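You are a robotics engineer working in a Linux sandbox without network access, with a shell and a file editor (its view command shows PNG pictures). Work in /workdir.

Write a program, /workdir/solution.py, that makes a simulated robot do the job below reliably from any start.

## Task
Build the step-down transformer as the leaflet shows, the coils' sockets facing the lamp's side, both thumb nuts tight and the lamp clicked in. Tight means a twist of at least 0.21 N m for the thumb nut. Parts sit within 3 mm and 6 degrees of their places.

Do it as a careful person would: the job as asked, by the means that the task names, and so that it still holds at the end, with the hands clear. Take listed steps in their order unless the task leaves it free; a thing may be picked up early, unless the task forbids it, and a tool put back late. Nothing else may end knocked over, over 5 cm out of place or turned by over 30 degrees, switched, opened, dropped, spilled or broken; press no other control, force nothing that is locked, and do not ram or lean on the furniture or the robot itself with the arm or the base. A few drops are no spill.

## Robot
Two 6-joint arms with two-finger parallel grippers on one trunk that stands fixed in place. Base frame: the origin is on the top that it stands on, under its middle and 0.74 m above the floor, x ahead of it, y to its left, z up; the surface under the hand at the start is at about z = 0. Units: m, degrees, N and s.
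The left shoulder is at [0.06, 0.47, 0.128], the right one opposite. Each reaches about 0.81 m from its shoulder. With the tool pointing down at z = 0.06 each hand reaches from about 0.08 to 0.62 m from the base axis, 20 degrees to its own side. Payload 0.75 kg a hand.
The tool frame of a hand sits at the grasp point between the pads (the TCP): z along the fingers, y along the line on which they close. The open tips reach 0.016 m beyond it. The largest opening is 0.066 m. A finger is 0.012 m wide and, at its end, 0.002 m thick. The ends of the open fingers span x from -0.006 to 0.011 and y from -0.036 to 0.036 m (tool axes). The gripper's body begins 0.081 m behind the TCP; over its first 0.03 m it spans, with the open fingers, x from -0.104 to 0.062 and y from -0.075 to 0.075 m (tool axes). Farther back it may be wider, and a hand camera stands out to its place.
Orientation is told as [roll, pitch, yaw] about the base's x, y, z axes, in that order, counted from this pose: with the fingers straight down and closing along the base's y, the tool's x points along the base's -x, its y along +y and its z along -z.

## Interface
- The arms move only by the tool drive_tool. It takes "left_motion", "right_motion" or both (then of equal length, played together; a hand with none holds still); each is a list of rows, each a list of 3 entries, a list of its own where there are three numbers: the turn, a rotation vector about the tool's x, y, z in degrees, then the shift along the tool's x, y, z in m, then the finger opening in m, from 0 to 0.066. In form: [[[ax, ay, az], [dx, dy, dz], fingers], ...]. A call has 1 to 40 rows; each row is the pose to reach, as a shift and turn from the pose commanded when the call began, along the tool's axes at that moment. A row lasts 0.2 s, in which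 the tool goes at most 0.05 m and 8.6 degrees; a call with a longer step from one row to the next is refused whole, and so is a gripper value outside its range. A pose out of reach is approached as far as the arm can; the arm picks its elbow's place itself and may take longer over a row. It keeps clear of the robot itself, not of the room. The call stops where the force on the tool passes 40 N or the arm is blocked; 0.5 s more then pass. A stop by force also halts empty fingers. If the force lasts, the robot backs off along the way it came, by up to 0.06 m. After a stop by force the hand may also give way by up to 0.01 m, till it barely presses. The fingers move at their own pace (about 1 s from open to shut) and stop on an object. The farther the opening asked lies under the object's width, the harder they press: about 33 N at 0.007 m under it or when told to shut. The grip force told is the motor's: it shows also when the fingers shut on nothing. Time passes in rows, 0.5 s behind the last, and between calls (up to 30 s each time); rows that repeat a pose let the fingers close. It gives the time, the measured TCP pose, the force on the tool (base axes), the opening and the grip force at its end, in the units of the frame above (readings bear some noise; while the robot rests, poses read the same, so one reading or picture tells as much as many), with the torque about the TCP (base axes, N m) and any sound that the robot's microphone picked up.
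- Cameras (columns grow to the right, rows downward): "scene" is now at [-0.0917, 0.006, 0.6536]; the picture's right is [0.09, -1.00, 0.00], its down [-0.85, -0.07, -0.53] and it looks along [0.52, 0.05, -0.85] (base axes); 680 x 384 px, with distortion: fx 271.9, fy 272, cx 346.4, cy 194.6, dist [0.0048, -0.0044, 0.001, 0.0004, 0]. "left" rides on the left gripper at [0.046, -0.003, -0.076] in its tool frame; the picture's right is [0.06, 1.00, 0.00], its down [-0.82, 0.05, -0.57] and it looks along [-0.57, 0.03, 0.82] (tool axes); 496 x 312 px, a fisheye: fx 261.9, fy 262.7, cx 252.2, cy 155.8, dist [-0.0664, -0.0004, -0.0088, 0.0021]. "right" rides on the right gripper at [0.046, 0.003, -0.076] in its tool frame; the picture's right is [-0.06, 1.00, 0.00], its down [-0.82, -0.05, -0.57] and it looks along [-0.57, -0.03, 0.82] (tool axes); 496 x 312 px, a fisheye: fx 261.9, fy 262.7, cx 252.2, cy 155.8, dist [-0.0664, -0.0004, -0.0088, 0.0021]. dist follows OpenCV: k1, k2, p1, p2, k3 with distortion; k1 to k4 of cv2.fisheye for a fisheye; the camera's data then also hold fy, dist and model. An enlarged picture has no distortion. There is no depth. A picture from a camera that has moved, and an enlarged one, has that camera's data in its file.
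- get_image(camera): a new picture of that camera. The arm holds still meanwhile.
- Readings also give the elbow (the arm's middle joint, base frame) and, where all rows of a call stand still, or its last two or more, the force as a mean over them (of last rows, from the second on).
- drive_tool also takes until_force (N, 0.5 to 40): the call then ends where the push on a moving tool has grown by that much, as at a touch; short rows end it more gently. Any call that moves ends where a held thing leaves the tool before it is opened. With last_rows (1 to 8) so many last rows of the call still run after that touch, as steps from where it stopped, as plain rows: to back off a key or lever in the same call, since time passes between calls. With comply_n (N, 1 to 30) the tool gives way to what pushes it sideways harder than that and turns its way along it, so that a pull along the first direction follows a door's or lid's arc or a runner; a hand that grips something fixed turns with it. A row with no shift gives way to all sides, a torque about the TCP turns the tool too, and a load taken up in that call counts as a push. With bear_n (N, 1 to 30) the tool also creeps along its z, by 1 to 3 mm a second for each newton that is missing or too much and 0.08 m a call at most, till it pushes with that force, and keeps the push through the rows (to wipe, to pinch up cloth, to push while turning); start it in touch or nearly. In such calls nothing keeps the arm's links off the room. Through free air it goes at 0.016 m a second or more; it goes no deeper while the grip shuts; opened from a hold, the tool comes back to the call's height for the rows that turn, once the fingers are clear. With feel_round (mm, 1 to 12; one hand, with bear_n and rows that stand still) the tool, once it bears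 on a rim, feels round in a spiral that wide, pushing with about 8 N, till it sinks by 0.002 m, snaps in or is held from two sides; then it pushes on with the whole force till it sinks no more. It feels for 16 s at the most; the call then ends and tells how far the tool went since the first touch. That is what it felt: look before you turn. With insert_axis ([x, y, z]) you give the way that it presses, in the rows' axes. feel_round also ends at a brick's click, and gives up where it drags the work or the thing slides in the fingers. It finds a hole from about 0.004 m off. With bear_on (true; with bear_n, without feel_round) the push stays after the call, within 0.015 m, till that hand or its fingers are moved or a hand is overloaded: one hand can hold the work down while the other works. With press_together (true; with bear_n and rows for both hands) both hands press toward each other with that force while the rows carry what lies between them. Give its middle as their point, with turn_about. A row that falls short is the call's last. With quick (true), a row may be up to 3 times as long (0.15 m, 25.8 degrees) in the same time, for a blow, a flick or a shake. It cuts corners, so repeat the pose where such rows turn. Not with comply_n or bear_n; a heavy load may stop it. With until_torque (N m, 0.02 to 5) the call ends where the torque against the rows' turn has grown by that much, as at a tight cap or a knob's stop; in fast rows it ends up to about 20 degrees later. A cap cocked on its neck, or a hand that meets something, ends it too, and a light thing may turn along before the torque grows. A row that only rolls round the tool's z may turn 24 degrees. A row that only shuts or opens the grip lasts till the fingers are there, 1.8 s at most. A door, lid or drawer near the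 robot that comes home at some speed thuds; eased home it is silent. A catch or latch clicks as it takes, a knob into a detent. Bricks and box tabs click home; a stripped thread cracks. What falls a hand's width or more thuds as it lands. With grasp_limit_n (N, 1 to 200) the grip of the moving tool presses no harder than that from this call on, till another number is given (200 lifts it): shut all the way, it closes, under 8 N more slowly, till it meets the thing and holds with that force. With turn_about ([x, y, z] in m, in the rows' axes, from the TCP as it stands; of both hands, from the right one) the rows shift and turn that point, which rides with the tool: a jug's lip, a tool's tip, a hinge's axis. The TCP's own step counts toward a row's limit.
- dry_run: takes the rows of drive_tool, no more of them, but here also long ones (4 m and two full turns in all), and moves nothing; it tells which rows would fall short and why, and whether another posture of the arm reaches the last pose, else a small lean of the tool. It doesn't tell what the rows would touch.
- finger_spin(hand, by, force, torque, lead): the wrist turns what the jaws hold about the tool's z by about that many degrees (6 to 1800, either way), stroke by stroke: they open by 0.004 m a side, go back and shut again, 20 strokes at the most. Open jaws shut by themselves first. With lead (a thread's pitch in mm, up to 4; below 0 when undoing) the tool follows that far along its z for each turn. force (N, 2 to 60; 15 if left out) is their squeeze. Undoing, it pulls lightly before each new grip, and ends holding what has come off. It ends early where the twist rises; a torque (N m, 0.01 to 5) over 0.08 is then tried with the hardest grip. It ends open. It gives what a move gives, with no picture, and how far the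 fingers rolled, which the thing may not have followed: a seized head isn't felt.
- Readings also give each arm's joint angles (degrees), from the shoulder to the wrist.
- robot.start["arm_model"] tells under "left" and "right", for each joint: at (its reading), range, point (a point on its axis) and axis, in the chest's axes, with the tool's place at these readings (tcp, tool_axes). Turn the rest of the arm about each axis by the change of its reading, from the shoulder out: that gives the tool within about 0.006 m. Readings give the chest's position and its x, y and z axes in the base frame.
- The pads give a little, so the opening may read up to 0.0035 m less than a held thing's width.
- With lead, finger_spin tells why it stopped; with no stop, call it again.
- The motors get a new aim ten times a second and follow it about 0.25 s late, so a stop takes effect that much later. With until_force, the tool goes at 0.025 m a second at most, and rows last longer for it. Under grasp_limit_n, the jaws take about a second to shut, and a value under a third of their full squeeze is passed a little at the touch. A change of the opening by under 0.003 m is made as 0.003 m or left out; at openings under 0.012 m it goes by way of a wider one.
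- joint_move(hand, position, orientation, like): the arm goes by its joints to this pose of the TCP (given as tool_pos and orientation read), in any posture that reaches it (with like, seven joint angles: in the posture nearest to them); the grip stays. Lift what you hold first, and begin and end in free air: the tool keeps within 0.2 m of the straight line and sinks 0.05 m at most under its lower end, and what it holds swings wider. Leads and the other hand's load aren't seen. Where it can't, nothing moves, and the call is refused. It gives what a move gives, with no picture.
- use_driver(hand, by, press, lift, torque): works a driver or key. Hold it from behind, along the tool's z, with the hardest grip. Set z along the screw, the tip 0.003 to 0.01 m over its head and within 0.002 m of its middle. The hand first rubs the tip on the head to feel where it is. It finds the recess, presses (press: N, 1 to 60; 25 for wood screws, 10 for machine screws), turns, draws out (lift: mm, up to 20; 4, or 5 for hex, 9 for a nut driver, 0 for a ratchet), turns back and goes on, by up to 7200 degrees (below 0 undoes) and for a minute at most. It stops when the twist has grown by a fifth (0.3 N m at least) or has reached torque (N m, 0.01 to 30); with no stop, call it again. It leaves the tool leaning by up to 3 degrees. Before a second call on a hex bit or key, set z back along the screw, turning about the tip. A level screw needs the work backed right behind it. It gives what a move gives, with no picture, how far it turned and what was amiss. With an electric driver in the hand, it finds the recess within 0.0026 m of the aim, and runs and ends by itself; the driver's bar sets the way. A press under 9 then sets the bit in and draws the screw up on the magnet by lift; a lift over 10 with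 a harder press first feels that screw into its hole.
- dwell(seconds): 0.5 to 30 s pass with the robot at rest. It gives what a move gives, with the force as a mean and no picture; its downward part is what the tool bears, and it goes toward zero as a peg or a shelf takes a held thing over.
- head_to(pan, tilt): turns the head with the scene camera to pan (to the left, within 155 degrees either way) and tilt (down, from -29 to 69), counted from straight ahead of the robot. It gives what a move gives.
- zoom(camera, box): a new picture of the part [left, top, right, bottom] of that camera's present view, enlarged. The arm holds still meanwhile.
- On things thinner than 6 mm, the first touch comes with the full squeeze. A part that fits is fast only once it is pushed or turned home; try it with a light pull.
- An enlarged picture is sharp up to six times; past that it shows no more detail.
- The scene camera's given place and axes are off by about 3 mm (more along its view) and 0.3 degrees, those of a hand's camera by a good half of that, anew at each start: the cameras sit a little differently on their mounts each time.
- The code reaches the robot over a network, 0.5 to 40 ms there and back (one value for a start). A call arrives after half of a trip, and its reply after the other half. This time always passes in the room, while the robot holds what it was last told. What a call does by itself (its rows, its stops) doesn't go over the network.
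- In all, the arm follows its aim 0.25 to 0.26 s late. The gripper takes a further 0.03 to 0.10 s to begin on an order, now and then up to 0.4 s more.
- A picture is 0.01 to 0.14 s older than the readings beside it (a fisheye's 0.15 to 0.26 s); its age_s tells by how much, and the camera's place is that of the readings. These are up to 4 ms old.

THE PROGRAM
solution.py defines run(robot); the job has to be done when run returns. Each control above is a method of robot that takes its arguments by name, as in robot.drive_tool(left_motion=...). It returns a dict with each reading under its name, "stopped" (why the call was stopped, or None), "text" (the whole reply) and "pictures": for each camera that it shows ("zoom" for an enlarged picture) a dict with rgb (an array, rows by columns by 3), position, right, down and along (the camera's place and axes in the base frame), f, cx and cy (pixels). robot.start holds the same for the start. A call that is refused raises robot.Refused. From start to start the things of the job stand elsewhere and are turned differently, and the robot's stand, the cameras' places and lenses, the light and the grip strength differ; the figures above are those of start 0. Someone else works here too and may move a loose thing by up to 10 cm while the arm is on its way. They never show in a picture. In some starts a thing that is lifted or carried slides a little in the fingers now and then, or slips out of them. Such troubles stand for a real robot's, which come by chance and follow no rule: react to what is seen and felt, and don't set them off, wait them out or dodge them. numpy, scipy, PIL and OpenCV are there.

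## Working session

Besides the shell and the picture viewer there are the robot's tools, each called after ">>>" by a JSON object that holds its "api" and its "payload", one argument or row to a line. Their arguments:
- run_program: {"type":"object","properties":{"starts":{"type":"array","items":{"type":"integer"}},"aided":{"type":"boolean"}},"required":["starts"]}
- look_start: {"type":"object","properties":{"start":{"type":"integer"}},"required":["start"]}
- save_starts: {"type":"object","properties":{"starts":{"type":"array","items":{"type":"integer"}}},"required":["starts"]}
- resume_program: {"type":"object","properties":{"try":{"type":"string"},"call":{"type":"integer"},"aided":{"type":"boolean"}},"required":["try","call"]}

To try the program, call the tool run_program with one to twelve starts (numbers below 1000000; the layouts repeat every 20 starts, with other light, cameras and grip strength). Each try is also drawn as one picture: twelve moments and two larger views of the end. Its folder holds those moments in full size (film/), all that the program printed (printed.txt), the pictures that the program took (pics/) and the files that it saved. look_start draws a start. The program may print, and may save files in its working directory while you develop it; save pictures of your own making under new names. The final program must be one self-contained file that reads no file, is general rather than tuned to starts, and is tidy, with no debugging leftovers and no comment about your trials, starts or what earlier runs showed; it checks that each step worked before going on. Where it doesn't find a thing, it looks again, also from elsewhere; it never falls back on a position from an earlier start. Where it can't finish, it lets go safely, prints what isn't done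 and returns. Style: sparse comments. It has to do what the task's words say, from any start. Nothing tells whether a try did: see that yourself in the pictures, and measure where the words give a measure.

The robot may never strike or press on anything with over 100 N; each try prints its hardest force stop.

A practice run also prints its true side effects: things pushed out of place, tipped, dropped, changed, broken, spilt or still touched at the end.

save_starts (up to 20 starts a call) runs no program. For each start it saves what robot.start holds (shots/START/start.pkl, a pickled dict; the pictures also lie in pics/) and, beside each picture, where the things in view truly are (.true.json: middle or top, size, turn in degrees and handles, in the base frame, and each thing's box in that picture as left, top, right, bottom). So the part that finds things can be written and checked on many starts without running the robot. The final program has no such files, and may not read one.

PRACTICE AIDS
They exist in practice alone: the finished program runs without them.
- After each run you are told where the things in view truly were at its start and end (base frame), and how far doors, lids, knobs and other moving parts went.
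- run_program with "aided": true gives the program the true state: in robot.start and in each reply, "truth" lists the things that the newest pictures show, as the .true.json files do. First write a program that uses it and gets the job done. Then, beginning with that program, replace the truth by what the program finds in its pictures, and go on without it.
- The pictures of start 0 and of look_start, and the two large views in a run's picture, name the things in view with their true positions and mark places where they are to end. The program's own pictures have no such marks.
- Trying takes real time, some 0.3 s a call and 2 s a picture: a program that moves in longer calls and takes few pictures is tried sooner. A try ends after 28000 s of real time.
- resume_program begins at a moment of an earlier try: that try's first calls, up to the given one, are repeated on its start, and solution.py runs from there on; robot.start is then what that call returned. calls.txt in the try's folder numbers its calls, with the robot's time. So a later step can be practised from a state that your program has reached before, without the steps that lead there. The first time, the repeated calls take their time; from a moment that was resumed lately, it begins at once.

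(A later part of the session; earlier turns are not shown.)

```bash
cd /workdir && wc -l src/*.py && cat src/a_geom.py src/b_shapes.py
```

```text
  231 src/a_geom.py
  179 src/b_shapes.py
  225 src/c_fit.py
   41 src/d_kin.py
  173 src/e_arm.py
   75 src/f_things.py
  280 src/g_eyes.py
  194 src/h_plan.py
  113 src/i_work.py
 1511 total
import heapq
import itertools
from functools import cached_property

import cv2
import numpy as np
from scipy.optimize import least_squares
from scipy.spatial import ConvexHull
from scipy.spatial.transform import Rotation

MM = 0.001
DEG = np.pi / 180
X, Y, Z = np.eye(3)


# ---------------------------------------------------------------- poses

def pose(R=None, p=(0, 0, 0)):
    T = np.eye(4)
    if R is not None:
        T[:3, :3] = R
    T[:3, 3] = p
    return T


def rot(v):
    return cv2.Rodrigues(np.asarray(v, float))[0]


def rotvec(R):
    return Rotation.from_matrix(R[:3, :3]).as_rotvec()


def shift(x=0.0, y=0.0, z=0.0):
    return pose(None, (x, y, z))


def turn(axis, angle):
    return pose(rot(np.asarray(axis, float) * angle))


def flat(x, y, yaw, z=0.0):
    return pose(rot(Z * yaw), (x, y, z))


def twist(v):
    return pose(rot(v[3:6]), v[:3])


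def offset_of(T):
    return np.r_[T[:3, 3], rotvec(T)]


def inv(T):
    return pose(T[:3, :3].T, -T[:3, :3].T @ T[:3, 3])


def nudge(T, v):
    """T shifted by v[:3] and turned about its own origin by v[3:], both in the outer axes."""
    return pose(rot(v[3:6]) @ T[:3, :3], T[:3, 3] + v[:3])


def gap_to(A, B):
    """The nudge that takes A to B."""
    return np.r_[B[:3, 3] - A[:3, 3], rotvec(B[:3, :3] @ A[:3, :3].T)]


def apply(T, P):
    return np.asarray(P, float) @ T[:3, :3].T + T[:3, 3]


def yaw_of(T):
    return np.arctan2(T[1, 0], T[0, 0])


def wrap(a, period=2 * np.pi):
    return (a + period / 2) % period - period / 2


def norm(v):
    return float(np.linalg.norm(v))


def unit(v):
    return v / np.maximum(np.linalg.norm(v, axis=-1, keepdims=True), 1e-12)


# ---------------------------------------------------------------- shapes

class Shape:
    """Edges that show in a picture, and convex solids that hide them. Built in mm, kept in m.

    paint(x, y, z) names the colour of a spot, and pad is the room to be kept round the shape."""

    def __init__(self, name, paint=None, spacing=5, pad=0):
        self.name, self.paint, self.spacing, self.pad = name, paint, spacing * MM, pad * MM
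        self.lines, self.rings, self.cones, self.solids, self.hulls = [], [], [], [], []

    def line(self, a, b, weight=1.0):
        self.lines.append((np.array(a, float) * MM, np.array(b, float) * MM, weight))

    def loop(self, points, weight=1.0):
        for a, b in zip(points, points[1:] + points[:1]):
            self.line(a, b, weight)

    def rect(self, hx, hy, z, at=(0, 0), weight=1.0):
        self.loop([(at[0] + i * hx, at[1] + j * hy, z) for i, j in ((-1, -1), (1, -1), (1, 1), (-1, 1))], weight)

    def uprights(self, hx, hy, z0, z1, at=(0, 0), weight=1.0):
        for i, j in itertools.product((-1, 1), repeat=2):
            x, y = at[0] + i * hx, at[1] + j * hy
            self.line((x, y, z0), (x, y, z1), weight)

    def ring(self, r, z, at=(0, 0), weight=1.0):
        self.rings.append((np.array([at[0], at[1], z]) * MM, r * MM, weight))

    def solid(self, points):
        points = np.array(points, float) * MM
        hull = ConvexHull(points)
        self.solids.append(np.unique(np.round(hull.equations, 7), axis=0))
        self.hulls.append(points[hull.vertices])

    def block(self, xs, ys, zs):
        self.solid(list(itertools.product(xs, ys, zs)))

    def round(self, profile, at=(0, 0), weight=1.0):
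        """A convex turned body from (radius, height) pairs."""
        for (r0, z0), (r1, z1) in zip(profile, profile[1:]):
            if weight:
                self.cones.append((np.array(at) * MM, r0 * MM, z0 * MM, r1 * MM, z1 * MM, weight))
        around = np.arange(16) * np.pi / 8
        self.solid([(at[0] + r * np.cos(a), at[1] + r * np.sin(a), z) for r, z in profile for a in around])

    def outline(self, eye, step, counts=None):
        """Points along the edges as seen from the eye, with their directions and weights."""
        lines = list(self.lines)
        for at, r0, z0, r1, z1, weight in self.cones:
            off = eye[:2] - at
            reach = (r0 + (r1 - r0) * (eye[2] - z0) / (z1 - z0)) / max(norm(off), 1e-9)
            for side in (-1, 1):
                a = np.arctan2(off[1], off[0]) + side * np.arccos(np.clip(reach, -1, 1))
                d = np.array([np.cos(a), np.sin(a)])
                lines.append((np.r_[at + r0 * d, z0], np.r_[at + r1 * d, z1], weight * (abs(reach) < 0.95)))
        if counts is None:
            counts = [max(1, int(norm(b - a) / step)) for a, b, _ in lines]
            counts += [max(12, int(2 * np.pi * r / step)) for _, r, _ in self.rings]
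        P, D, W = [], [], []
        for (a, b, weight), n in zip(lines, counts):
            P.append(a + (np.arange(n)[:, None] + 1) / (n + 1) * (b - a))
            D.append(np.tile(unit(b - a), (n, 1)))
            W.append(np.full(n, weight))
        for (c, r, weight), n in zip(self.rings, counts[len(lines):]):
            a = np.arange(n) * 2 * np.pi / n
            P.append(c + r * np.c_[np.cos(a), np.sin(a), 0 * a])
            D.append(np.c_[-np.sin(a), np.cos(a), 0 * a])
            W.append(np.full(n, weight))
        return np.vstack(P), np.vstack(D), np.concatenate(W), counts

    @cached_property
    def corners(self):
        return np.vstack(self.hulls)

    @cached_property
    def bounds(self):
        return self.corners.min(0), self.corners.max(0)

    @cached_property
    def centre(self):
        return sum(self.bounds) / 2

    @cached_property
    def radius(self):
        return np.linalg.norm(self.corners - self.centre, axis=1).max()

    @cached_property
    def skin(self):
        """Points spread over the surface."""
        rims, faces = [], []
        for points in self.hulls:
            for a, b, c in points[ConvexHull(points).simplices]:
                n = int(max(norm(a - b), norm(b - c), norm(c - a)) / self.spacing * 1.5) + 1
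                i, j = (m.ravel() for m in np.mgrid[:n + 1, :n + 1])
                P = a + np.outer(i / n, b - a) + np.outer(j / n, c - a)
                rims.append(P[(i + j <= n) & (i * j * (n - i - j) == 0)])
                faces.append(P[(i + j < n) & (i * j > 0)])
        P = np.vstack([self.corners] + rims + faces)
        P = P[np.unique(np.floor(P / self.spacing + 0.37).astype(int), axis=0, return_index=True)[1]]
        return P[self.distance(P) > -0.3 * MM]

    @cached_property
    def spots(self):
        """Surface points whose colour is known, and those colours."""
        P = self.skin[np.random.default_rng(0).permutation(len(self.skin))]
        paints = np.array([self.paint(*p / MM) or '' for p in P])
        return P[paints != ''][:400], paints[paints != ''][:400]

    def distance(self, P):
        """A lower bound of each point's distance from the solids; below 0 inside."""
        return np.min([(P @ s[:, :3].T + s[:, 3]).max(1) for s in self.solids], axis=0)

    def hides(self, P, eye, skin=0.25 * MM):
        """Which of the points lie behind one of the solids, as seen from the eye."""
        hidden = np.zeros(len(P), bool)
        ray, to_centre = P - eye, self.centre - eye
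        t = np.clip(ray @ to_centre / (ray * ray).sum(1), 0, 1)
        near = np.flatnonzero(np.linalg.norm(t[:, None] * ray - to_centre, axis=1) < self.radius)
        for planes in self.solids if len(near) else ():
            at_point = P[near] @ planes[:, :3].T + planes[:, 3] + skin
            at_eye = planes[:, :3] @ eye + planes[:, 3] + skin
            rate = at_eye - at_point
            t = -at_point / np.where(np.abs(rate) < 1e-12, 1e-12, rate)
            enter = np.where(rate < 0, t, 0).max(1)
            leave = np.where(rate >= 0, t, 1).min(1)
            hidden[near] |= np.maximum(enter, 0) < np.minimum(leave, 1)
        return hidden


def room(moving, still, enough=0.03):
    """The least gap between two lists of (shape, pose), told up to 'enough'."""
    least = enough
    for shape, T in moving:
        centre = apply(T, shape.centre)
        for other, S in still:
            pad, (low, high) = shape.pad + other.pad, other.bounds
            c = (centre - S[:3, 3]) @ S[:3, :3]
            if norm(c - np.clip(c, low, high)) - shape.radius - pad < least:
                P = apply(inv(S) @ T, shape.skin)
                P = P[((P > low - least - pad) & (P < high + least + pad)).all(1)]
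                if len(P):
                    least = min(least, other.distance(P).min() - pad)
    return least


# The foot's x runs to the right and its y away from the lamp's side; so do the parts' once they are built in.
PLATE_TOP, ROW_Y, POST_X, POST_TOP, STUD_TOP = 16, 15, 82, 112, 132
SOCKET, SOCKET_TOP = (60, -37), 27
SIGNS = (-1, 1)


def foot_shape():
    def paint(x, y, z):
        if abs(x + 35) < 58 and abs(y + 41) < 14:
            return 'pale' if abs(x + 35) < 52 and abs(y + 41) < 8 else None
        return 'teal' if z < 29 and np.hypot(x - SOCKET[0], y - SOCKET[1]) > 18 else None

    s, h = Shape('foot', paint), PLATE_TOP
    s.rect(106, 56, h, weight=0.25)
    for z, i in itertools.product((6, 12), SIGNS):
        s.line((i * 110, -56, z), (i * 110, 56, z))
        s.line((-106, i * 60, z), (106, i * 60, z))
    s.solid([(i * x, j * y, z) for i in SIGNS for j in SIGNS for x, y, z in
             ((106, 56, h), (110, 56, 12), (106, 60, 12), (110, 56, 6), (106, 60, 6), (106, 56, 0))])
    s.rect(55.1, 11.1, h + 0.2, (-35, -40.9))
    for hx, hy, z, weight in ((52, 17, 28, 1), (52, 17, h, 0.6), (45.5, 10.5, 26, 1), (47.5, 12.5, 28, 0.3)):
        s.rect(hx, hy, z, (0, ROW_Y), weight)
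    for i in SIGNS:
        wall = ((6.5, h), (6.5, 28), (2, 28), (0, 26), (0, h))
        s.solid([(i * (45.5 + d), ROW_Y + y, z) for y in (-17, 17) for d, z in wall])
        s.solid([(x, ROW_Y + i * (10.5 + d), z) for x in (-45.5, 45.5) for d, z in wall])
        at = (i * POST_X, ROW_Y)
        hexagon = [(at[0] + 8 * np.cos(a), ROW_Y + 8 * np.sin(a)) for a in np.arange(6) * np.pi / 3]
        for x, y in hexagon:
            s.line((x, y, h + 8), (x, y, POST_TOP - 1))
        s.loop([(x, y, POST_TOP - 1) for x, y in hexagon])
        s.solid([(x, y, z) for x, y in hexagon for z in (h, POST_TOP - 1)])
        s.round([(4, POST_TOP - 1), (4, STUD_TOP - 2), (3, STUD_TOP)], at)
        s.ring(3, STUD_TOP, at, 0.7)
    s.ring(9.25, SOCKET_TOP, SOCKET)
    s.ring(15.4, SOCKET_TOP - 1, SOCKET)
    s.ring(15.4, h, SOCKET, 0.7)
    for a in np.arange(10) * np.pi / 5:
        s.solid([(SOCKET[0] + r * np.cos(b), SOCKET[1] + r * np.sin(b), z) for b in (a, a + np.pi / 5)
                 for r, z in ((9.7, h), (9.7, SOCKET_TOP), (15.4, h), (15.4, SOCKET_TOP - 1))])
    return s


def core_shape():
    s = Shape('core', lambda x, y, z: 'steel')
    profile = [(-45, 0), (45, 0), (45, 76), (25, 76), (25, 20), (-25, 20), (-25, 76), (-45, 76)]
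    for y in (-10, 10):
        s.loop([(x, y, z) for x, z in profile])
    for x, z in profile:
        s.line((x, -10, z), (x, 10, z))
    s.block((-45, 45), (-10, 10), (0, 20))
    for i in SIGNS:
        s.block((i * 25, i * 45), (-10, 10), (0, 76))
    return s


def coil_shape(colour):
    s = Shape(colour + ' coil', lambda x, y, z: colour if abs(z - 25) > 19 else 'copper' if y > -20 else None)
    for z, i in itertools.product((0, 50), SIGNS):
        down = 1 if z else -1
        lip = [(d, z - down * depth) for d, depth in ((25, 5), (25, 0), (12.6, 0), (10.6, 2), (10.6, 5))]
        s.solid([(i * d, y, h) for y in (-25, 25) for d, h in lip])
        s.solid([(x, i * d, h) for x in (-25, 25) for d, h in lip])
        s.line((i * 23.4, -18, z - down * 5), (i * 23.4, 18, z - down * 5))
    for z, down in ((0, -1), (50, 1)):
        s.rect(25, 25, z)
        s.rect(25, 25, z - down * 5)
        s.uprights(25, 25, z, z - down * 5)
        s.rect(10.6, 10.6, z - down * 2)
        s.rect(12.6, 12.6, z, weight=0.3)
        s.line((-18, 23.4, z - down * 5), (18, 23.4, z - down * 5))
    s.solid([(i * x, j * y, z) for i in SIGNS for j in SIGNS for x, y in ((23.4, 20), (20, 23.4)) for z in (5, 45)])
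    s.loop([(-15.1, -25.2, 26.8), (15.1, -25.2, 26.8), (15.1, -25.2, 43.1), (-15.1, -25.2, 43.1)])
    return s


def bar_shape(name, hx, hy, height, colour):
    s = Shape(name, lambda x, y, z: colour)
    s.rect(hx, hy, 0)
    s.rect(hx, hy, height)
    s.uprights(hx, hy, 0, height)
    s.block((-hx, hx), (-hy, hy), (0, height))
    return s


def clamp_shape():
    s = bar_shape('clamp bar', 100, 12, 10, 'alloy')
    for i, z in itertools.product(SIGNS, (0, 10)):
        s.ring(4.75, z, (i * POST_X, 0))
    return s


def nut_shape(name):
    s = Shape(name, lambda x, y, z: 'black', spacing=3)
    s.round([(14.9, 4.5), (14.9, 17.3)], weight=0.6)
    s.round([(9.5, 0), (9.5, 4.5)], weight=0.6)
    s.round([(14.9, 17.3), (14.1, 18)], weight=0)
    for r, z, weight in ((14.9, 4.5, 0.6), (14.9, 17.3, 1), (4.35, 18, 1.5), (4.35, 0, 1.5), (9.5, 0, 0.4)):
        s.ring(r, z, weight=weight)
    return s


def lamp_shape():
    s = Shape('lamp', lambda x, y, z: 'yellow' if z > 29 else 'black' if 11 < z < 27 else None, spacing=3)
    s.round([(8, 0), (9, 1), (9, 10.6)])
    s.round([(12.5, 10.6), (13.5, 11.6), (13.5, 27), (12.5, 28)])
    s.round([(12.55, 28), (12.55, 34.8), (8.9, 41.1), (0.5, 43.3)])
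    for r, z in ((8, 0), (9, 10.6), (12.5, 10.6), (12.55, 28)):
        s.ring(r, z)
    s.ring(8.9, 41.1, weight=0.5)
    return s


def leaflet_shape():
    """A board that leans back on a stand; its origin is under the middle of its lower edge."""
    def at(x, up):
        return x, up * np.sin(31 * DEG), 3 + up * np.cos(31 * DEG)

    def paint(x, y, z):
        if y < 0.6 * z + 1:
            return 'black' if 78 < x < 192 and 15 < z < 68 else 'pale'

    s = Shape('leaflet', paint, spacing=15, pad=6)
    corners = [at(-210, 0), at(210, 0), at(210, 301), at(-210, 301)]
    s.loop(corners)
    s.loop([at(74, 12), at(196, 12), at(196, 78), at(74, 78)])
    for x, up in zip((-202, -67.5, 67.5, 202), (8, 95, 183, 271)):
        s.line(at(x, 8), at(x, 271), 0.3)
        s.line(at(-202, up), at(202, up), 0.3)
    s.solid(corners + [(x, y, 0) for x in (-210, 210) for y in (2, 193)])
    return s


def trunk_shapes():
    """The mast and the two shoulders, with their poses."""
    mast = Shape('mast', spacing=12, pad=4)
    mast.round([(54, 0), (54, 15), (44, 60)], weight=0)
    mast.solid([(x + 21 * np.cos(a), 21 * np.sin(a), z) for x, z in ((0, 30), (-170, 600)) for a in np.arange(8) * np.pi / 4])
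    base = Shape('shoulder', spacing=12, pad=3)
    plate = ((108, 44), (45, 108), (-40, 108), (-85, 64), (-200, 64))
    base.solid([(x, i * y, z) for x, y in plate for i in SIGNS for z in (0, 20)])
    base.round([(72, 20), (66, 85), (30, 150)], weight=0)
    base.block((-195, -50), (-48, 48), (0, 65))
    return [(mast, np.eye(4))] + [(base, shift(0.06, i * 0.47)) for i in SIGNS]


def finger_shape():
    """Its origin is on the pad's face at the TCP, and its y points outward."""
    s = Shape('finger', spacing=4)
    s.solid([(x, y, 16) for x in (-6, 7) for y in (0, 2.5)] + [(x, 0, z) for x in (-19, 20) for z in (-42, -60)]
            + [(x, y, z) for x in (-12, 21) for y, z in ((23, -45), (25, -60))])
    s.block((-22, 22), (0, 27), (-81, -58))
    return s


def mirrored(shape):
    s = Shape(shape.name, spacing=shape.spacing / MM)
    for points in shape.hulls:
        s.solid(points * (1, -1, 1) / MM)
    return s


def link_shapes():
    """The arm's pieces, by the frame that carries them."""
    boxes = {6: [((-24, 24), (-75, 75), (-108, -80)), ((-106, -58), (-22, 22), (-135, -81)),
                 ((-60, -20), (-14, 14), (-128, -104)), ((24, 62), (-11, 11), (-100, -74)),
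                 ((-24, 24), (-26, 26), (-165, -105))],
             4: [((-22, 22), (-32, 32), (-20, 40))],
             3: [((-24, 24), (-38, 38), (-105, 20))],
             2: [((-22, 22), (-30, 30), (-25, 200))],
             1: [((-22, 22), (-32, 32), (40, 300)), ((-22, 85), (-32, 32), (275, 325))]}
    shapes = {}
    for frame, blocks in boxes.items():
        shapes[frame] = Shape('arm', spacing=9 if frame == 6 else 14, pad=3 if frame == 6 else 6)
        for block in blocks:
            shapes[frame].block(*block)
    return shapes
```

```bash
cd /workdir && cat src/c_fit.py src/d_kin.py
```

```text
# ---------------------------------------------------------------- fitting shapes to pictures

# Colours as boxes in (lightness, red over blue, green over both), each as a logarithm over the table's colour.
PAINTS = {'red': ((-2.2, 0.2), (0.4, 3), (-3, -0.2)), 'blue': ((-2.2, 0.2), (-3, -0.98), (-1, 0.15)),
          'green': ((-2.2, 0.2), (-3, -0.1), (0.28, 3)), 'yellow': ((-1.3, 0.6), (0.45, 3), (0.1, 3)),
          'copper': ((-1.8, 0.1), (0.35, 3), (-0.3, 0.15)), 'teal': ((-1.7, -0.2), (-1.08, -0.5), (-0.15, 0.15)),
          'black': ((-4, -0.8), (-0.52, 0.1), (-0.17, 0.1)), 'steel': ((-1.2, -0.25), (-0.52, -0.04), (-0.13, 0.08)),
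          'alloy': ((-0.75, 0.3), (-0.48, -0.1), (-0.13, 0.08)), 'pale': ((-0.4, 1), (-0.52, -0.13), (-0.15, 0.1)),
          'table': ((-0.6, 0.5), (-0.11, 0.15), (-0.08, 0.08))}


class View:
    """A picture without distortion, with the pose that its camera is told to have (T) and truly has (eye)."""

    def __init__(self, pic):
        self.rgb = np.asarray(pic['rgb'])
        self.h, self.w = self.rgb.shape[:2]
        self.f, self.c = float(pic['f']), np.array([pic['cx'], pic['cy']], float)
        u, _, vt = np.linalg.svd(np.column_stack([pic['right'], pic['down'], pic['along']]))
        self.T = self.eye = pose(u @ vt, pic['position'])
        self.img = cv2.GaussianBlur(np.sqrt(self.rgb.astype(np.float32) / 255 + 0.02), (0, 0), 0.7)
        self.maps, self.hiders, self.table = {}, [], None

    def project(self, P):
        return self.c + self.f * P[..., :2] / np.maximum(P[..., 2:], 1e-3)

    def pixel(self, P):
        return self.project(apply(inv(self.eye), P))

    def ground(self, uv, z=0.0):
        """Where the rays through these pixels meet the level z; NaN where they don't."""
        uv = np.asarray(uv, float)
        rays = np.concatenate([(uv - self.c) / self.f, np.ones(uv.shape[:-1] + (1,))], -1) @ self.eye[:3, :3].T
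        return self.eye[:3, 3] + rays * (z - self.eye[2, 3]) / np.where(rays[..., 2:] < -0.1, rays[..., 2:], np.nan)

    def cover(self, things):
        """The pixels that these (shape, pose) fill."""
        mask, near = np.zeros((self.h, self.w), np.uint8), 0.015
        for shape, T in things:
            to_cam = inv(self.eye) @ T
            for points in shape.hulls:
                C = apply(to_cam, points)
                a, b = C[C[:, 2] > near], C[C[:, 2] <= near]
                if len(a):
                    cut = a[:, None] + (b - a[:, None]) * ((a[:, 2:] - near) / (a[:, 2:] - b[:, 2]))[..., None]
                    uv = np.clip(self.project(np.vstack([a, cut.reshape(-1, 3)])), -30000, 30000)
                    cv2.fillConvexPoly(mask, cv2.convexHull(np.round(uv).astype(np.int32)), 1)
        return mask

    @cached_property
    def tones(self):
        r, g, b = np.log(cv2.GaussianBlur(self.rgb.astype(np.float32), (0, 0), 1.0) + 12).transpose(2, 0, 1)
        return np.dstack([(r + g + b) / 3, r - b, g - (r + b) / 2])

    def ink(self, paint):
        """How well each pixel goes with the paint."""
        if paint not in self.maps:
            low, high = np.array(PAINTS[paint], np.float32).T
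            tones = self.tones - self.table
            inside = np.minimum(tones - low, high - tones) / np.array([0.2, 0.08, 0.06], np.float32)
            self.maps[paint] = np.clip(inside.min(2) + 0.5, 0, 1)
        return self.maps[paint]

    def inside(self, uv, margin=3):
        return (uv > margin).all(-1) & (uv < (self.w - 1 - margin, self.h - 1 - margin)).all(-1)

    def sample(self, uv, img=None):
        uv = np.asarray(uv, np.float32)
        grid = uv.reshape(len(uv), -1, 2)
        out = cv2.remap(self.img if img is None else img, grid[..., 0], grid[..., 1], cv2.INTER_LINEAR,
                        borderMode=cv2.BORDER_REPLICATE)
        return out.reshape(uv.shape[:-1] + (-1,))

    def edges_across(self, uv, normal, reach, keep=4):
        """The strongest colour steps on a line across each point: their offsets and their strengths."""
        s = np.arange(-reach - 1.0, reach + 1.01, 0.5)
        along = normal[:, ::-1] * (1, -1)
        line = uv[:, None] + s[None, :, None] * normal[:, None]
        colours = sum(self.sample(line + k * along[:, None]) for k in (-1.5, -0.5, 0.5, 1.5)) / 4
        g = np.linalg.norm(colours[:, 2:] - colours[:, :-2], axis=2)
        a, b, c = g[:, :-2], g[:, 1:-1], g[:, 2:]
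        peak = np.where((b > a) & (b >= c), b, 0)
        best = np.argsort(-peak, axis=1)[:, :keep]
        a, b, c, peak = (np.take_along_axis(m, best, 1) for m in (a, b, c, peak))
        offset = s[2:-2][best] + 0.25 * np.clip((a - c) / np.minimum(a - 2 * b + c, -1e-9), -1, 1)
        return offset, peak ** 2 / (peak ** 2 + 0.02 ** 2) * (peak > 0.008)

    def edge_maps(self, blur):
        """How much of an edge there is at each pixel, for twelve directions."""
        if blur not in self.maps:
            img = cv2.GaussianBlur(self.img, (0, 0), 0.8)
            gx, gy = (cv2.Sobel(img, cv2.CV_32F, i, 1 - i) / 8 for i in (1, 0))
            xx, xy, yy = (gx * gx).sum(2), (gx * gy).sum(2), (gy * gy).sum(2)
            energy = xx + yy
            sharp = np.sqrt(energy)
            ridge = np.clip((sharp - cv2.GaussianBlur(sharp, (0, 0), 3.0)), 0, None)
            strength = ridge / (ridge + 0.008)
            maps = []
            for a in np.arange(12) * np.pi / 12:
                share = (xx * np.cos(a) ** 2 + xy * np.sin(2 * a) + yy * np.sin(a) ** 2) / (energy + 1e-9)
                m = (strength * share ** 6).astype(np.float32)
                size = 2 * int(blur / 2) + 1
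                maps.append(cv2.GaussianBlur(cv2.dilate(m, np.ones((size, size))), (0, 0), blur / 2))
            self.maps[blur] = np.array(maps)
        return self.maps[blur]


def unhidden(P, eye, shape, T, hiders):
    """The indices of those of the shape's points that the eye, given in the shape's frame, can see."""
    ok = np.flatnonzero(~shape.hides(P, eye))
    for other, T_other in hiders:
        if other is not shape and len(ok):
            there = inv(T_other) @ T
            ok = ok[~other.hides(apply(there, P[ok]), apply(there, eye))]
    return ok


def seen_edges(view, eye_pose, shape, T, hiders=(), spacing=5):
    """Edge points of the shape that show in the view: their places, pixels, normals and weights."""
    to_cam = inv(eye_pose) @ T
    eye = inv(to_cam)[:3, 3]
    P, D, W, _ = shape.outline(eye, spacing * max(norm(eye - shape.centre), 0.05) / view.f)
    C = apply(to_cam, P)
    uv = view.project(C)
    along = view.project(C + 1e-4 * D @ to_cam[:3, :3].T) - uv
    length = np.linalg.norm(along, axis=1) * C[:, 2] / view.f / 1e-4
    ok = np.flatnonzero((C[:, 2] > 0.02) & view.inside(uv) & (W > 0) & (length > 0.15))
    ok = ok[unhidden(P[ok], eye, shape, T, hiders)]
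    return P[ok], uv[ok], unit(along[ok])[:, ::-1] * (1, -1), W[ok] * np.minimum(length[ok], 1)


def seen_spots(view, eye_pose, shape, T, hiders=()):
    """The pixels of the shape's painted spots that show in the view, and their paints."""
    to_cam = inv(eye_pose) @ T
    P, paints = shape.spots
    C = apply(to_cam, P)
    ok = np.flatnonzero((C[:, 2] > 0.02) & view.inside(view.project(C)))
    ok = ok[unhidden(P[ok], inv(to_cam)[:3, 3], shape, T, hiders)]
    return view.project(C[ok]), paints[ok]


def paint_match(view, shape, T, hiders=()):
    uv, paints = seen_spots(view, view.eye, shape, T, hiders)
    return float(np.mean([view.ink(p)[v, u] for (u, v), p in zip(np.round(uv).astype(int), paints)] or [0]))


def slide(view, eye, things, hiders, reach, blur=4, painted=0.5):
    """Shifts the things' edges and paints over the picture; gives the best score, their middle pixel and its shift."""
    step = max(1, blur // 2)
    r = int(np.ceil(reach / step)) * step

    def window(key, uv):
        if (key, r) not in view.maps:
            view.maps[key, r] = np.pad(view.ink(key) if key in PAINTS else view.edge_maps(key[0])[key[1]], r)
        u, v = uv
        return view.maps[key, r][v:v + 2 * r + 1:step, u:u + 2 * r + 1:step]

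    hiders = list(things) + list(hiders)
    found = [seen_edges(view, eye, shape, T, hiders, spacing=8) for shape, T in things]
    uv, normal, weight = (np.concatenate([f[i] for f in found]) for i in (1, 2, 3))
    if len(uv) < 5:
        return 0.0, view.c, np.zeros(2)
    bins = np.round(np.arctan2(normal[:, 1], normal[:, 0]) / (np.pi / 12)).astype(int) % 12
    weight = (weight / (weight.sum() + 3)).astype(np.float32)
    score = sum(w * window((blur, b), p) for b, p, w in zip(bins, np.round(uv).astype(int), weight))
    for shape, T in things if painted else ():
        spots, paints = seen_spots(view, eye, shape, T, hiders)
        inks = sum(window(paint, p) for p, paint in zip(np.round(spots).astype(int), paints))
        score = score + painted * inks / (len(spots) + 3) / len(things)
    row, column = np.unravel_index(score.argmax(), score.shape)
    return float(score[row, column]), uv.mean(0), np.array([column, row]) * step - r


class Fit:
    """Finds the numbers x for which the shapes match the pictures.

    scene(x) lists (view, camera pose, [(shape, pose) to fit], [(shape, pose) that only hide])."""

    def __init__(self, scene, sigma, x=None, reaches=(8, 4, 2.5)):
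        sigma = np.asarray(sigma, float)
        prior = np.diag(sigma ** -2.0) if sigma.ndim == 1 else np.linalg.inv(sigma)
        self.x = np.zeros(len(prior)) if x is None else np.array(x, float)
        for reach in reaches:
            self.refine(scene, prior, reach)

    def refine(self, scene, prior, reach):
        x, eps = self.x, 1e-6
        varied = [scene(x + eps * e) for e in np.eye(len(x))]
        J, offsets, strengths, weights, groups = [], [], [], [], []
        for i, (view, eye, things, hiders) in enumerate(scene(x)):
            for k, (shape, T) in enumerate(things):
                P, uv, normal, w = seen_edges(view, eye, shape, T, list(things) + list(hiders))
                if len(P) == 0:
                    continue
                moved = [view.project(apply(inv(v[i][1]) @ v[i][2][k][1], P)) for v in varied]
                J.append(np.column_stack([((m - uv) * normal).sum(1) / eps for m in moved]))
                offset, strength = view.edges_across(uv, normal, reach)
                offsets.append(offset), strengths.append(strength), weights.append(w)
                groups += [(i, shape.name)] * len(P)
        self.match, self.points, self.cov = {}, {}, np.linalg.inv(prior)
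        if not J:
            return
        J, offsets, strengths, weights = (np.concatenate(m) for m in (J, offsets, strengths, weights))
        dx, rows = np.zeros(len(x)), np.arange(len(J))
        for width in np.geomspace(max(reach / 2, 0.8), 0.8, 7):
            miss = offsets - (J @ dx)[:, None]
            trust = strengths / (1 + (miss / width) ** 2) ** 2
            pick = trust.argmax(1)
            w = weights * trust[rows, pick] / (2.5 * width) ** 2
            H = J.T @ (J * w[:, None]) + prior
            dx = np.linalg.solve(H, J.T @ (w * offsets[rows, pick]) - prior @ x)
        self.x, self.cov = x + dx, np.linalg.inv(H)
        hit = (strengths * (np.abs(offsets - (J @ dx)[:, None]) < 1.2)).max(1)
        for group in set(groups):
            mine = np.array([g == group for g in groups])
            self.points[group] = weights[mine].sum()
            self.match[group] = (weights * hit)[mine].sum() / weights[mine].sum()

    def quality(self, name=None, view=None):
        """The share of a shape's edge points that lie on an edge, and how many there are."""
        keys = [g for g in self.match if name in (None, g[1]) and view in (None, g[0])]
        n = sum(self.points[g] for g in keys)
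        return (sum(self.match[g] * self.points[g] for g in keys) / n if n else 0.0), n


# ---------------------------------------------------------------- the arm's geometry

UPPER_ARM, FOREARM, HAND = np.array([0.0595, 0, 0.3]), 0.3, 0.1998
LINKS = np.array([[0, 0, 0], [0, 0, 0], UPPER_ARM, [0, 0, FOREARM], [0, 0, 0], [0, 0, 0]])
AXES = np.array([Z, Y, Y, Z, Y, Z])
LOWEST = np.array([-150, -100, 19, -125, 8, -173]) * DEG
HIGHEST = np.array([150, 68, 170, 125, 123, 173]) * DEG
DOWN = np.diag([-1.0, 1, -1])


def chain(shoulder, q):
    """The frames behind the six joints, and the tool's."""
    T, frames = shift(*shoulder), []
    for link, axis, angle in zip(LINKS, AXES, q):
        T = T @ pose(rot(axis * angle), link)
        frames.append(T)
    return frames + [T @ shift(z=HAND)]


def joints_for(shoulder, T):
    """The joint angles that put the tool at T, for one pose or many; NaN where it is too far."""
    w = T[..., :3, 3] - HAND * T[..., :3, 2] - shoulder
    out, up, upper = np.hypot(w[..., 0], w[..., 1]), w[..., 2], norm(UPPER_ARM)
    bend = (out ** 2 + up ** 2 - upper ** 2 - FOREARM ** 2) / (2 * upper * FOREARM)
    bend, offset = np.arccos(np.where(np.abs(bend) < 1, bend, np.nan)), np.arctan2(UPPER_ARM[0], UPPER_ARM[2])
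    lean = np.arctan2(out, up) - np.arctan2(FOREARM * np.sin(bend), upper + FOREARM * np.cos(bend))
    swing = np.arctan2(w[..., 1], w[..., 0])
    c, s, cp, sp = (f(a)[..., None] for a in (swing, lean + bend) for f in (np.cos, np.sin))
    ahead, y = c * T[..., 0, :3] + s * T[..., 1, :3], c * T[..., 1, :3] - s * T[..., 0, :3]
    x, z = cp * ahead - sp * T[..., 2, :3], sp * ahead + cp * T[..., 2, :3]
    return np.stack([swing, lean - offset, bend + offset, np.arctan2(y[..., 2], x[..., 2]),
                     np.arccos(np.clip(z[..., 2], -1, 1)), np.arctan2(z[..., 1], -z[..., 0])], -1)


def strain(q):
    """A cost that grows toward the ends of the joints' ranges, and is infinite close to them."""
    spare = np.nan_to_num(np.minimum(q - LOWEST, HIGHEST - q), nan=-1) / DEG
    cost = (np.clip(1 - spare / (15, 12, 24, 40, 20, 25), 0, 1) ** 2).sum(-1)
    return np.where((spare > (3, 3, 6, 8, 4, 8)).all(-1), 2 * cost, np.inf)
```

```bash
cd /workdir && cat src/e_arm.py src/f_things.py
```

```text
# ---------------------------------------------------------------- driving an arm

OPEN = 0.066
PARKED = np.array([0, -30, 107, 0, 103, 0]) * DEG
# How far off the joints' zeros, the shoulder's place and the camera's seat may be.
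ARM_ERRORS = np.r_[np.array([0.6, 0.6, 0.6, 2.5, 2.5, 4]) * DEG, np.array([8, 5, 2, 1.5, 1.5, 3]) * MM, [0.25 * DEG] * 3]
FINGERS, PIECES = {1: finger_shape(), -1: mirrored(finger_shape())}, link_shapes()


class Trouble(Exception):
    """A step did not go as it should."""


class Link:
    """The robot's controls, and its newest readings."""

    def __init__(self, robot):
        self.robot, self.now = robot, dict(robot.start)

    def __call__(self, control, **args):
        try:
            reply = getattr(self.robot, control)(**args)
        except self.robot.Refused as refusal:
            raise Trouble(f'{control} was refused: {refusal}')
        self.now.update(reply)
        return reply


class Arm:
    """An arm whose joints read a little off, sag and stick. Its poses are the true ones, as far as they are known."""

    def __init__(self, link, side):
        self.link, self.side = link, side
        self.sign = 1 if side == 'left' else -1
        self.shoulder = np.array([0.06, 0.47 * self.sign, 0.128])
        self.senses = np.array([-self.sign, 1, 1, -self.sign, 1, -self.sign])
        self.errors, self.sightings = np.zeros(15), []
        self.aim, self.aim_known, self.slack, self.gap = self.told(), False, np.zeros(6), OPEN
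        self.part = self.grip = None
        self.mount = inv(self.told()) @ View(link.now['pictures'][side]).T

    def read(self, what):
        return self.link.now[f'{self.side}_{what}']

    def told(self):
        R = Rotation.from_euler('xyz', self.read('orientation'), degrees=True).as_matrix()
        return pose(R @ DOWN, self.read('tool_pos'))

    def joints(self):
        rounded = np.delete(self.read('joint angles'), 2) * DEG * self.senses
        exact = joints_for(self.shoulder, self.told())
        return exact if (np.abs(exact - rounded) < 2 * DEG).all() else rounded

    def frames(self, q, errors=None):
        errors = self.errors if errors is None else errors
        return chain(self.shoulder + errors[6:9], q + errors[:6])

    def tool(self, q=None):
        return self.frames(self.joints() if q is None else q)[-1]

    def camera(self, q, errors=None):
        errors = self.errors if errors is None else errors
        return self.frames(q, errors)[-1] @ self.mount @ twist(errors[9:])

    def fingers(self, tool, gap):
        return [(FINGERS[i], tool @ shift(y=i * gap / 2)) for i in SIGNS]

    def body(self, q=None, gap=None):
        """The arm's (shape, pose), the fingers first."""
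        frames = self.frames(self.joints() if q is None else q)
        gap = self.read('finger_gap') if gap is None else gap
        return self.fingers(frames[-1], gap) + [(shape, frames[i]) for i, shape in PIECES.items()]

    def solve(self, T):
        """The joint readings at which the tool is truly at T; NaN where it can't be."""
        q = joints_for(self.shoulder + self.errors[6:9], T) - self.errors[:6]
        return np.where(((q > LOWEST) & (q < HIGHEST)).all(-1, keepdims=True), q, np.nan)

    def learn(self, eye, cov):
        """Takes in where the camera was seen to be, and reckons the arm's errors anew."""
        def misses(x):
            gaps = [white @ offset_of(inv(seen) @ self.camera(q, x * ARM_ERRORS)) for q, seen, white in self.sightings]
            return np.concatenate(gaps + [x])

        white = np.linalg.inv(np.linalg.cholesky(cov + np.diag([0.4 * MM] * 3 + [0.1 * DEG] * 3) ** 2))
        self.sightings.append((self.joints(), eye, white))
        self.errors = least_squares(misses, self.errors / ARM_ERRORS, loss='soft_l1', f_scale=2).x * ARM_ERRORS

    def lead(self, q):
        """How far the command has to be ahead of each joint: against gravity, and either way against friction."""
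        frames = chain(self.shoulder, q)
        elbow, wrist, tcp = ((frames[i][:3, 3] - self.shoulder) @ frames[0][:3, 0] for i in (2, 4, 6))
        sag = np.array([0, -0.57 - 3 * elbow, -0.52, 0, -1.6 * (tcp - wrist), 0])
        play = np.array([0.22, 0.4 + 1.3 * abs(elbow), 0.45, 0.15, 0.13, 0.3])
        return sag * DEG, play * DEG

    def send(self, commands, **options):
        """Plays commanded joint angles as rows."""
        for i in range(0, len(commands), 24):
            poses = [chain(self.shoulder, c)[-1] for c in commands[i:i + 24]]
            steps = [inv(self.aim) @ T for T in poses]
            rows = [[(rotvec(T) / DEG).tolist(), T[:3, 3].tolist(), float(self.gap)] for T in steps]
            reply = self.link('drive_tool', **{f'{self.side}_motion': rows}, **options)
            self.aim = poses[-1]
            if reply['stopped'] or 'out of reach' in reply['text']:
                self.aim, self.aim_known = self.told(), False
                raise Trouble(f"the {self.side} arm was stopped: {reply['stopped'] or 'out of reach'}")

    def follow(self, path, step=0.03, rest=1, free=True, **options):
        """Goes through the joint waypoints, no faster than 'step' a row. In free air it learns how the arm trails."""
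        path = [self.joints()] + list(path)
        Q = np.vstack([np.linspace(a, b, int(np.abs(b - a).max() / DEG) + 1, endpoint=False) for a, b in zip(path, path[1:])] + path[-1:])
        tools = [chain(self.shoulder, q)[-1] for q in Q]
        moves = np.array([gap_to(a, b) for a, b in zip(tools, tools[1:])])
        rows = np.maximum(np.linalg.norm(moves[:, :3], axis=1) / step, np.linalg.norm(moves[:, 3:], axis=1) / min(step * 5, 6 * DEG))
        rows = np.r_[0, np.cumsum(rows + 1e-6)]
        Q = np.column_stack([np.interp(np.linspace(0, rows[-1], int(rows[-1]) + 2), rows, joint) for joint in Q.T])
        commands, way, reached = [], np.zeros(6), Q[0]
        for q in Q[1:]:
            moving = np.abs(q - reached) > 0.1 * DEG
            way, reached = np.where(moving, np.sign(q - reached), way), np.where(moving, q, reached)
            sag, play = self.lead(q)
            commands.append(q + sag + self.slack + way * play)
        self.send(commands + commands[-1:] * rest, **options)
        if free:
            self.trail(commands[-1], way, 0.5)

    def trail(self, command, way, gain):
        sag, play = self.lead(self.joints())
        lag = command - self.joints() - sag
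        self.slack = np.where(way != 0, self.slack + gain * (lag - way * play - self.slack),
                              np.clip(self.slack, lag - play, lag + play))

    def jump(self, q):
        """Goes to q by an absolute command, after which the commanded pose is known again."""
        T = chain(self.shoulder, q + self.lead(q)[0] + self.slack)[-1]
        angles = Rotation.from_matrix(T[:3, :3] @ DOWN).as_euler('xyz', degrees=True)
        like = np.insert(q * self.senses / DEG, 2, 0)
        self.link('joint_move', hand=self.side, position=T[:3, 3].tolist(), orientation=angles.tolist(), like=like.tolist())
        self.aim, self.aim_known = T, True

    def line(self, T, start=None):
        """Joint waypoints on the straight way to the tool pose T."""
        start = self.tool() if start is None else start
        way = gap_to(start, T)
        n = int(max(norm(way[:3]) / 0.008, norm(way[3:]) / (3 * DEG))) + 1
        path = self.solve(np.array([nudge(start, way * (i + 1) / n) for i in range(n)]))
        if np.isnan(path).any():
            raise Trouble(f'the {self.side} arm does not reach that far')
        return list(path)

    def settle(self, T, within=0.8 * MM, angle=0.5 * DEG, tries=6):
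        """Corrects the command joint by joint till the tool rests at T. Tells whether it does."""
        goal = self.line(T)[-1]
        sag, play = self.lead(goal)
        for left in range(tries, -1, -1):
            miss = gap_to(self.tool(), T)
            note('settle', miss / U)  #D
            if norm(miss[:2]) < within and abs(miss[2]) < 1.6 * within and norm(miss[3:]) < angle:
                return True
            if left:
                behind = goal - self.joints()
                way = np.sign(behind) * (np.abs(behind) > np.array([0.04, 0.05, 0.06, 0.12, 0.12, 0.15]) * DEG)
                command = goal + sag + self.slack + way * play
                self.send([command])
                self.trail(command, way, 0.7)
        return False

    def set_gap(self, gap):
        self.gap = gap
        self.link('drive_tool', **{f'{self.side}_motion': [[[0, 0, 0], [0, 0, 0], float(gap)]]})


# ---------------------------------------------------------------- the things of the job

TIP = 0.016
UP, ON_FACE, ON_END, OVER = np.eye(4), turn(X, 90 * DEG), turn(Y, 90 * DEG), turn(X, 180 * DEG)


class Thing:
    """A shape, the ways in which it can rest on the table, and what is known of its pose.

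    The usual rest comes first; each has the yaw after which its outline repeats."""

    def __init__(self, shape, paint, rests):
        self.shape, self.name, self.paint = shape, shape.name, paint
        self.rests = [(self.resting(R), span * DEG) for R, span in rests]
        self.T, self.built, self.fallen = None, False, False

    def resting(self, R, at=(0, 0)):
        """The pose with this turn in which the thing's middle lies over 'at' on the table."""
        centre = R[:3, :3] @ self.shape.centre
        return pose(R[:3, :3], (at[0] - centre[0], at[1] - centre[1], -(self.shape.corners @ R[2, :3]).min()))

    def middle(self, T=None):
        return apply(self.T if T is None else T, self.shape.centre)


class Grasp:
    """The tool's pose on a part, the width between the pads, and the way back that frees the fingers."""

    def __init__(self, shape, point, closing, approach, depth, width, cost):
        R = np.column_stack([np.cross(closing, approach), closing, approach])
        self.T, self.width, self.cost = pose(R, point + (depth - TIP) * approach), width, cost
        if approach[2] < -0.55:
            lowest = apply(self.T, FINGERS[1].corners)[:, 2].min()
            self.T = self.T @ shift(z=min(0.0, (lowest - 0.0015) / -approach[2]))
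        P = apply(inv(self.T), shape.skin)
        self.back = max(0.03, TIP + 0.012 - P[np.abs(P[:, 0]) < 0.014, 2].min())
        hand = [(FINGERS[i], self.T @ shift(y=i * (width / 2 + 0.003))) for i in SIGNS] + [(PIECES[6], self.T)]
        self.fits = room(hand, [(shape, UP)], 0.002) > 0.001


class Part(Thing):
    """A thing to be built in. 'turns' leave it the same, and it slides 'depth' mm down into its place.

    A hold is (point, closing axis, how far the tips pass the point, width, cost), in mm."""

    def __init__(self, shape, paint, rests, turns, depth, holds):
        super().__init__(shape, paint, rests)
        self.turns, self.depth, self.holds = np.array(turns), depth * MM, holds

    @cached_property
    def grasps(self):
        found = [Grasp(self.shape, np.array(point) * MM, i * axis, rot(axis * a * DEG) @ -Z, depth * MM, width * MM, cost)
                 for point, axis, depth, width, cost in self.holds for i in SIGNS for a in range(0, 360, 15)]
        return [g for g in found if g.fits]


def the_things():
    half, round_about = [UP, turn(Z, np.pi)], [turn(Z, a * DEG) for a in range(0, 360, 15)]
    coil_rests = [(UP, 90), (ON_END, 180)]
    coil_holds = [((0, 0, z), axis, 8, 50, cost + more) for z, cost in ((36, 0), (20, 0.4)) for axis, more in ((Y, 0), (X, 0.6))]
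    core_holds = [((i * 35, 0, 62), axis, 10, 20, cost) for i in SIGNS for axis, cost in ((Y, 0), (X, 0.5))]
    things = [Thing(foot_shape(), 'teal', [(UP, 360)]), Thing(leaflet_shape(), 'pale', [(UP, 360)]),
              Thing(coil_shape('green'), 'green', coil_rests)]
    things += [Part(coil_shape(colour), colour, coil_rests, [UP], 56, coil_holds) for colour in ('red', 'blue')]
    things += [Part(lamp_shape(), 'yellow', [(ON_END, 360), (UP, 0)], round_about, 11, [((0, 0, 22), Y, 5, 27, 0)]),
               Part(clamp_shape(), 'alloy', [(UP, 180), (ON_FACE, 180)], half, 20,
                    [((x, 0, 5), Y, 4, 24, abs(x) / 40) for x in (0, -30, 30)]),
               Part(core_shape(), 'steel', [(UP, 180), (ON_FACE, 360), (ON_END, 360), (OVER, 180)], half, 12, core_holds),
               Part(bar_shape('yoke', 45, 10, 20, 'steel'), 'steel', [(UP, 180)], half, 0,
                    [((x, 0, 11), Y, 7, 20, abs(x) / 25) for x in (0, -15, 15)])]
    things += [Part(nut_shape(f'{n} thumb nut'), 'black', [(UP, 0), (OVER, 0), (ON_END, 360)], round_about, 10,
                    [((0, 0, 11), Y, 6, 29.5, 0)]) for n in ('first', 'second')]
    return {thing.name: thing for thing in things}
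```

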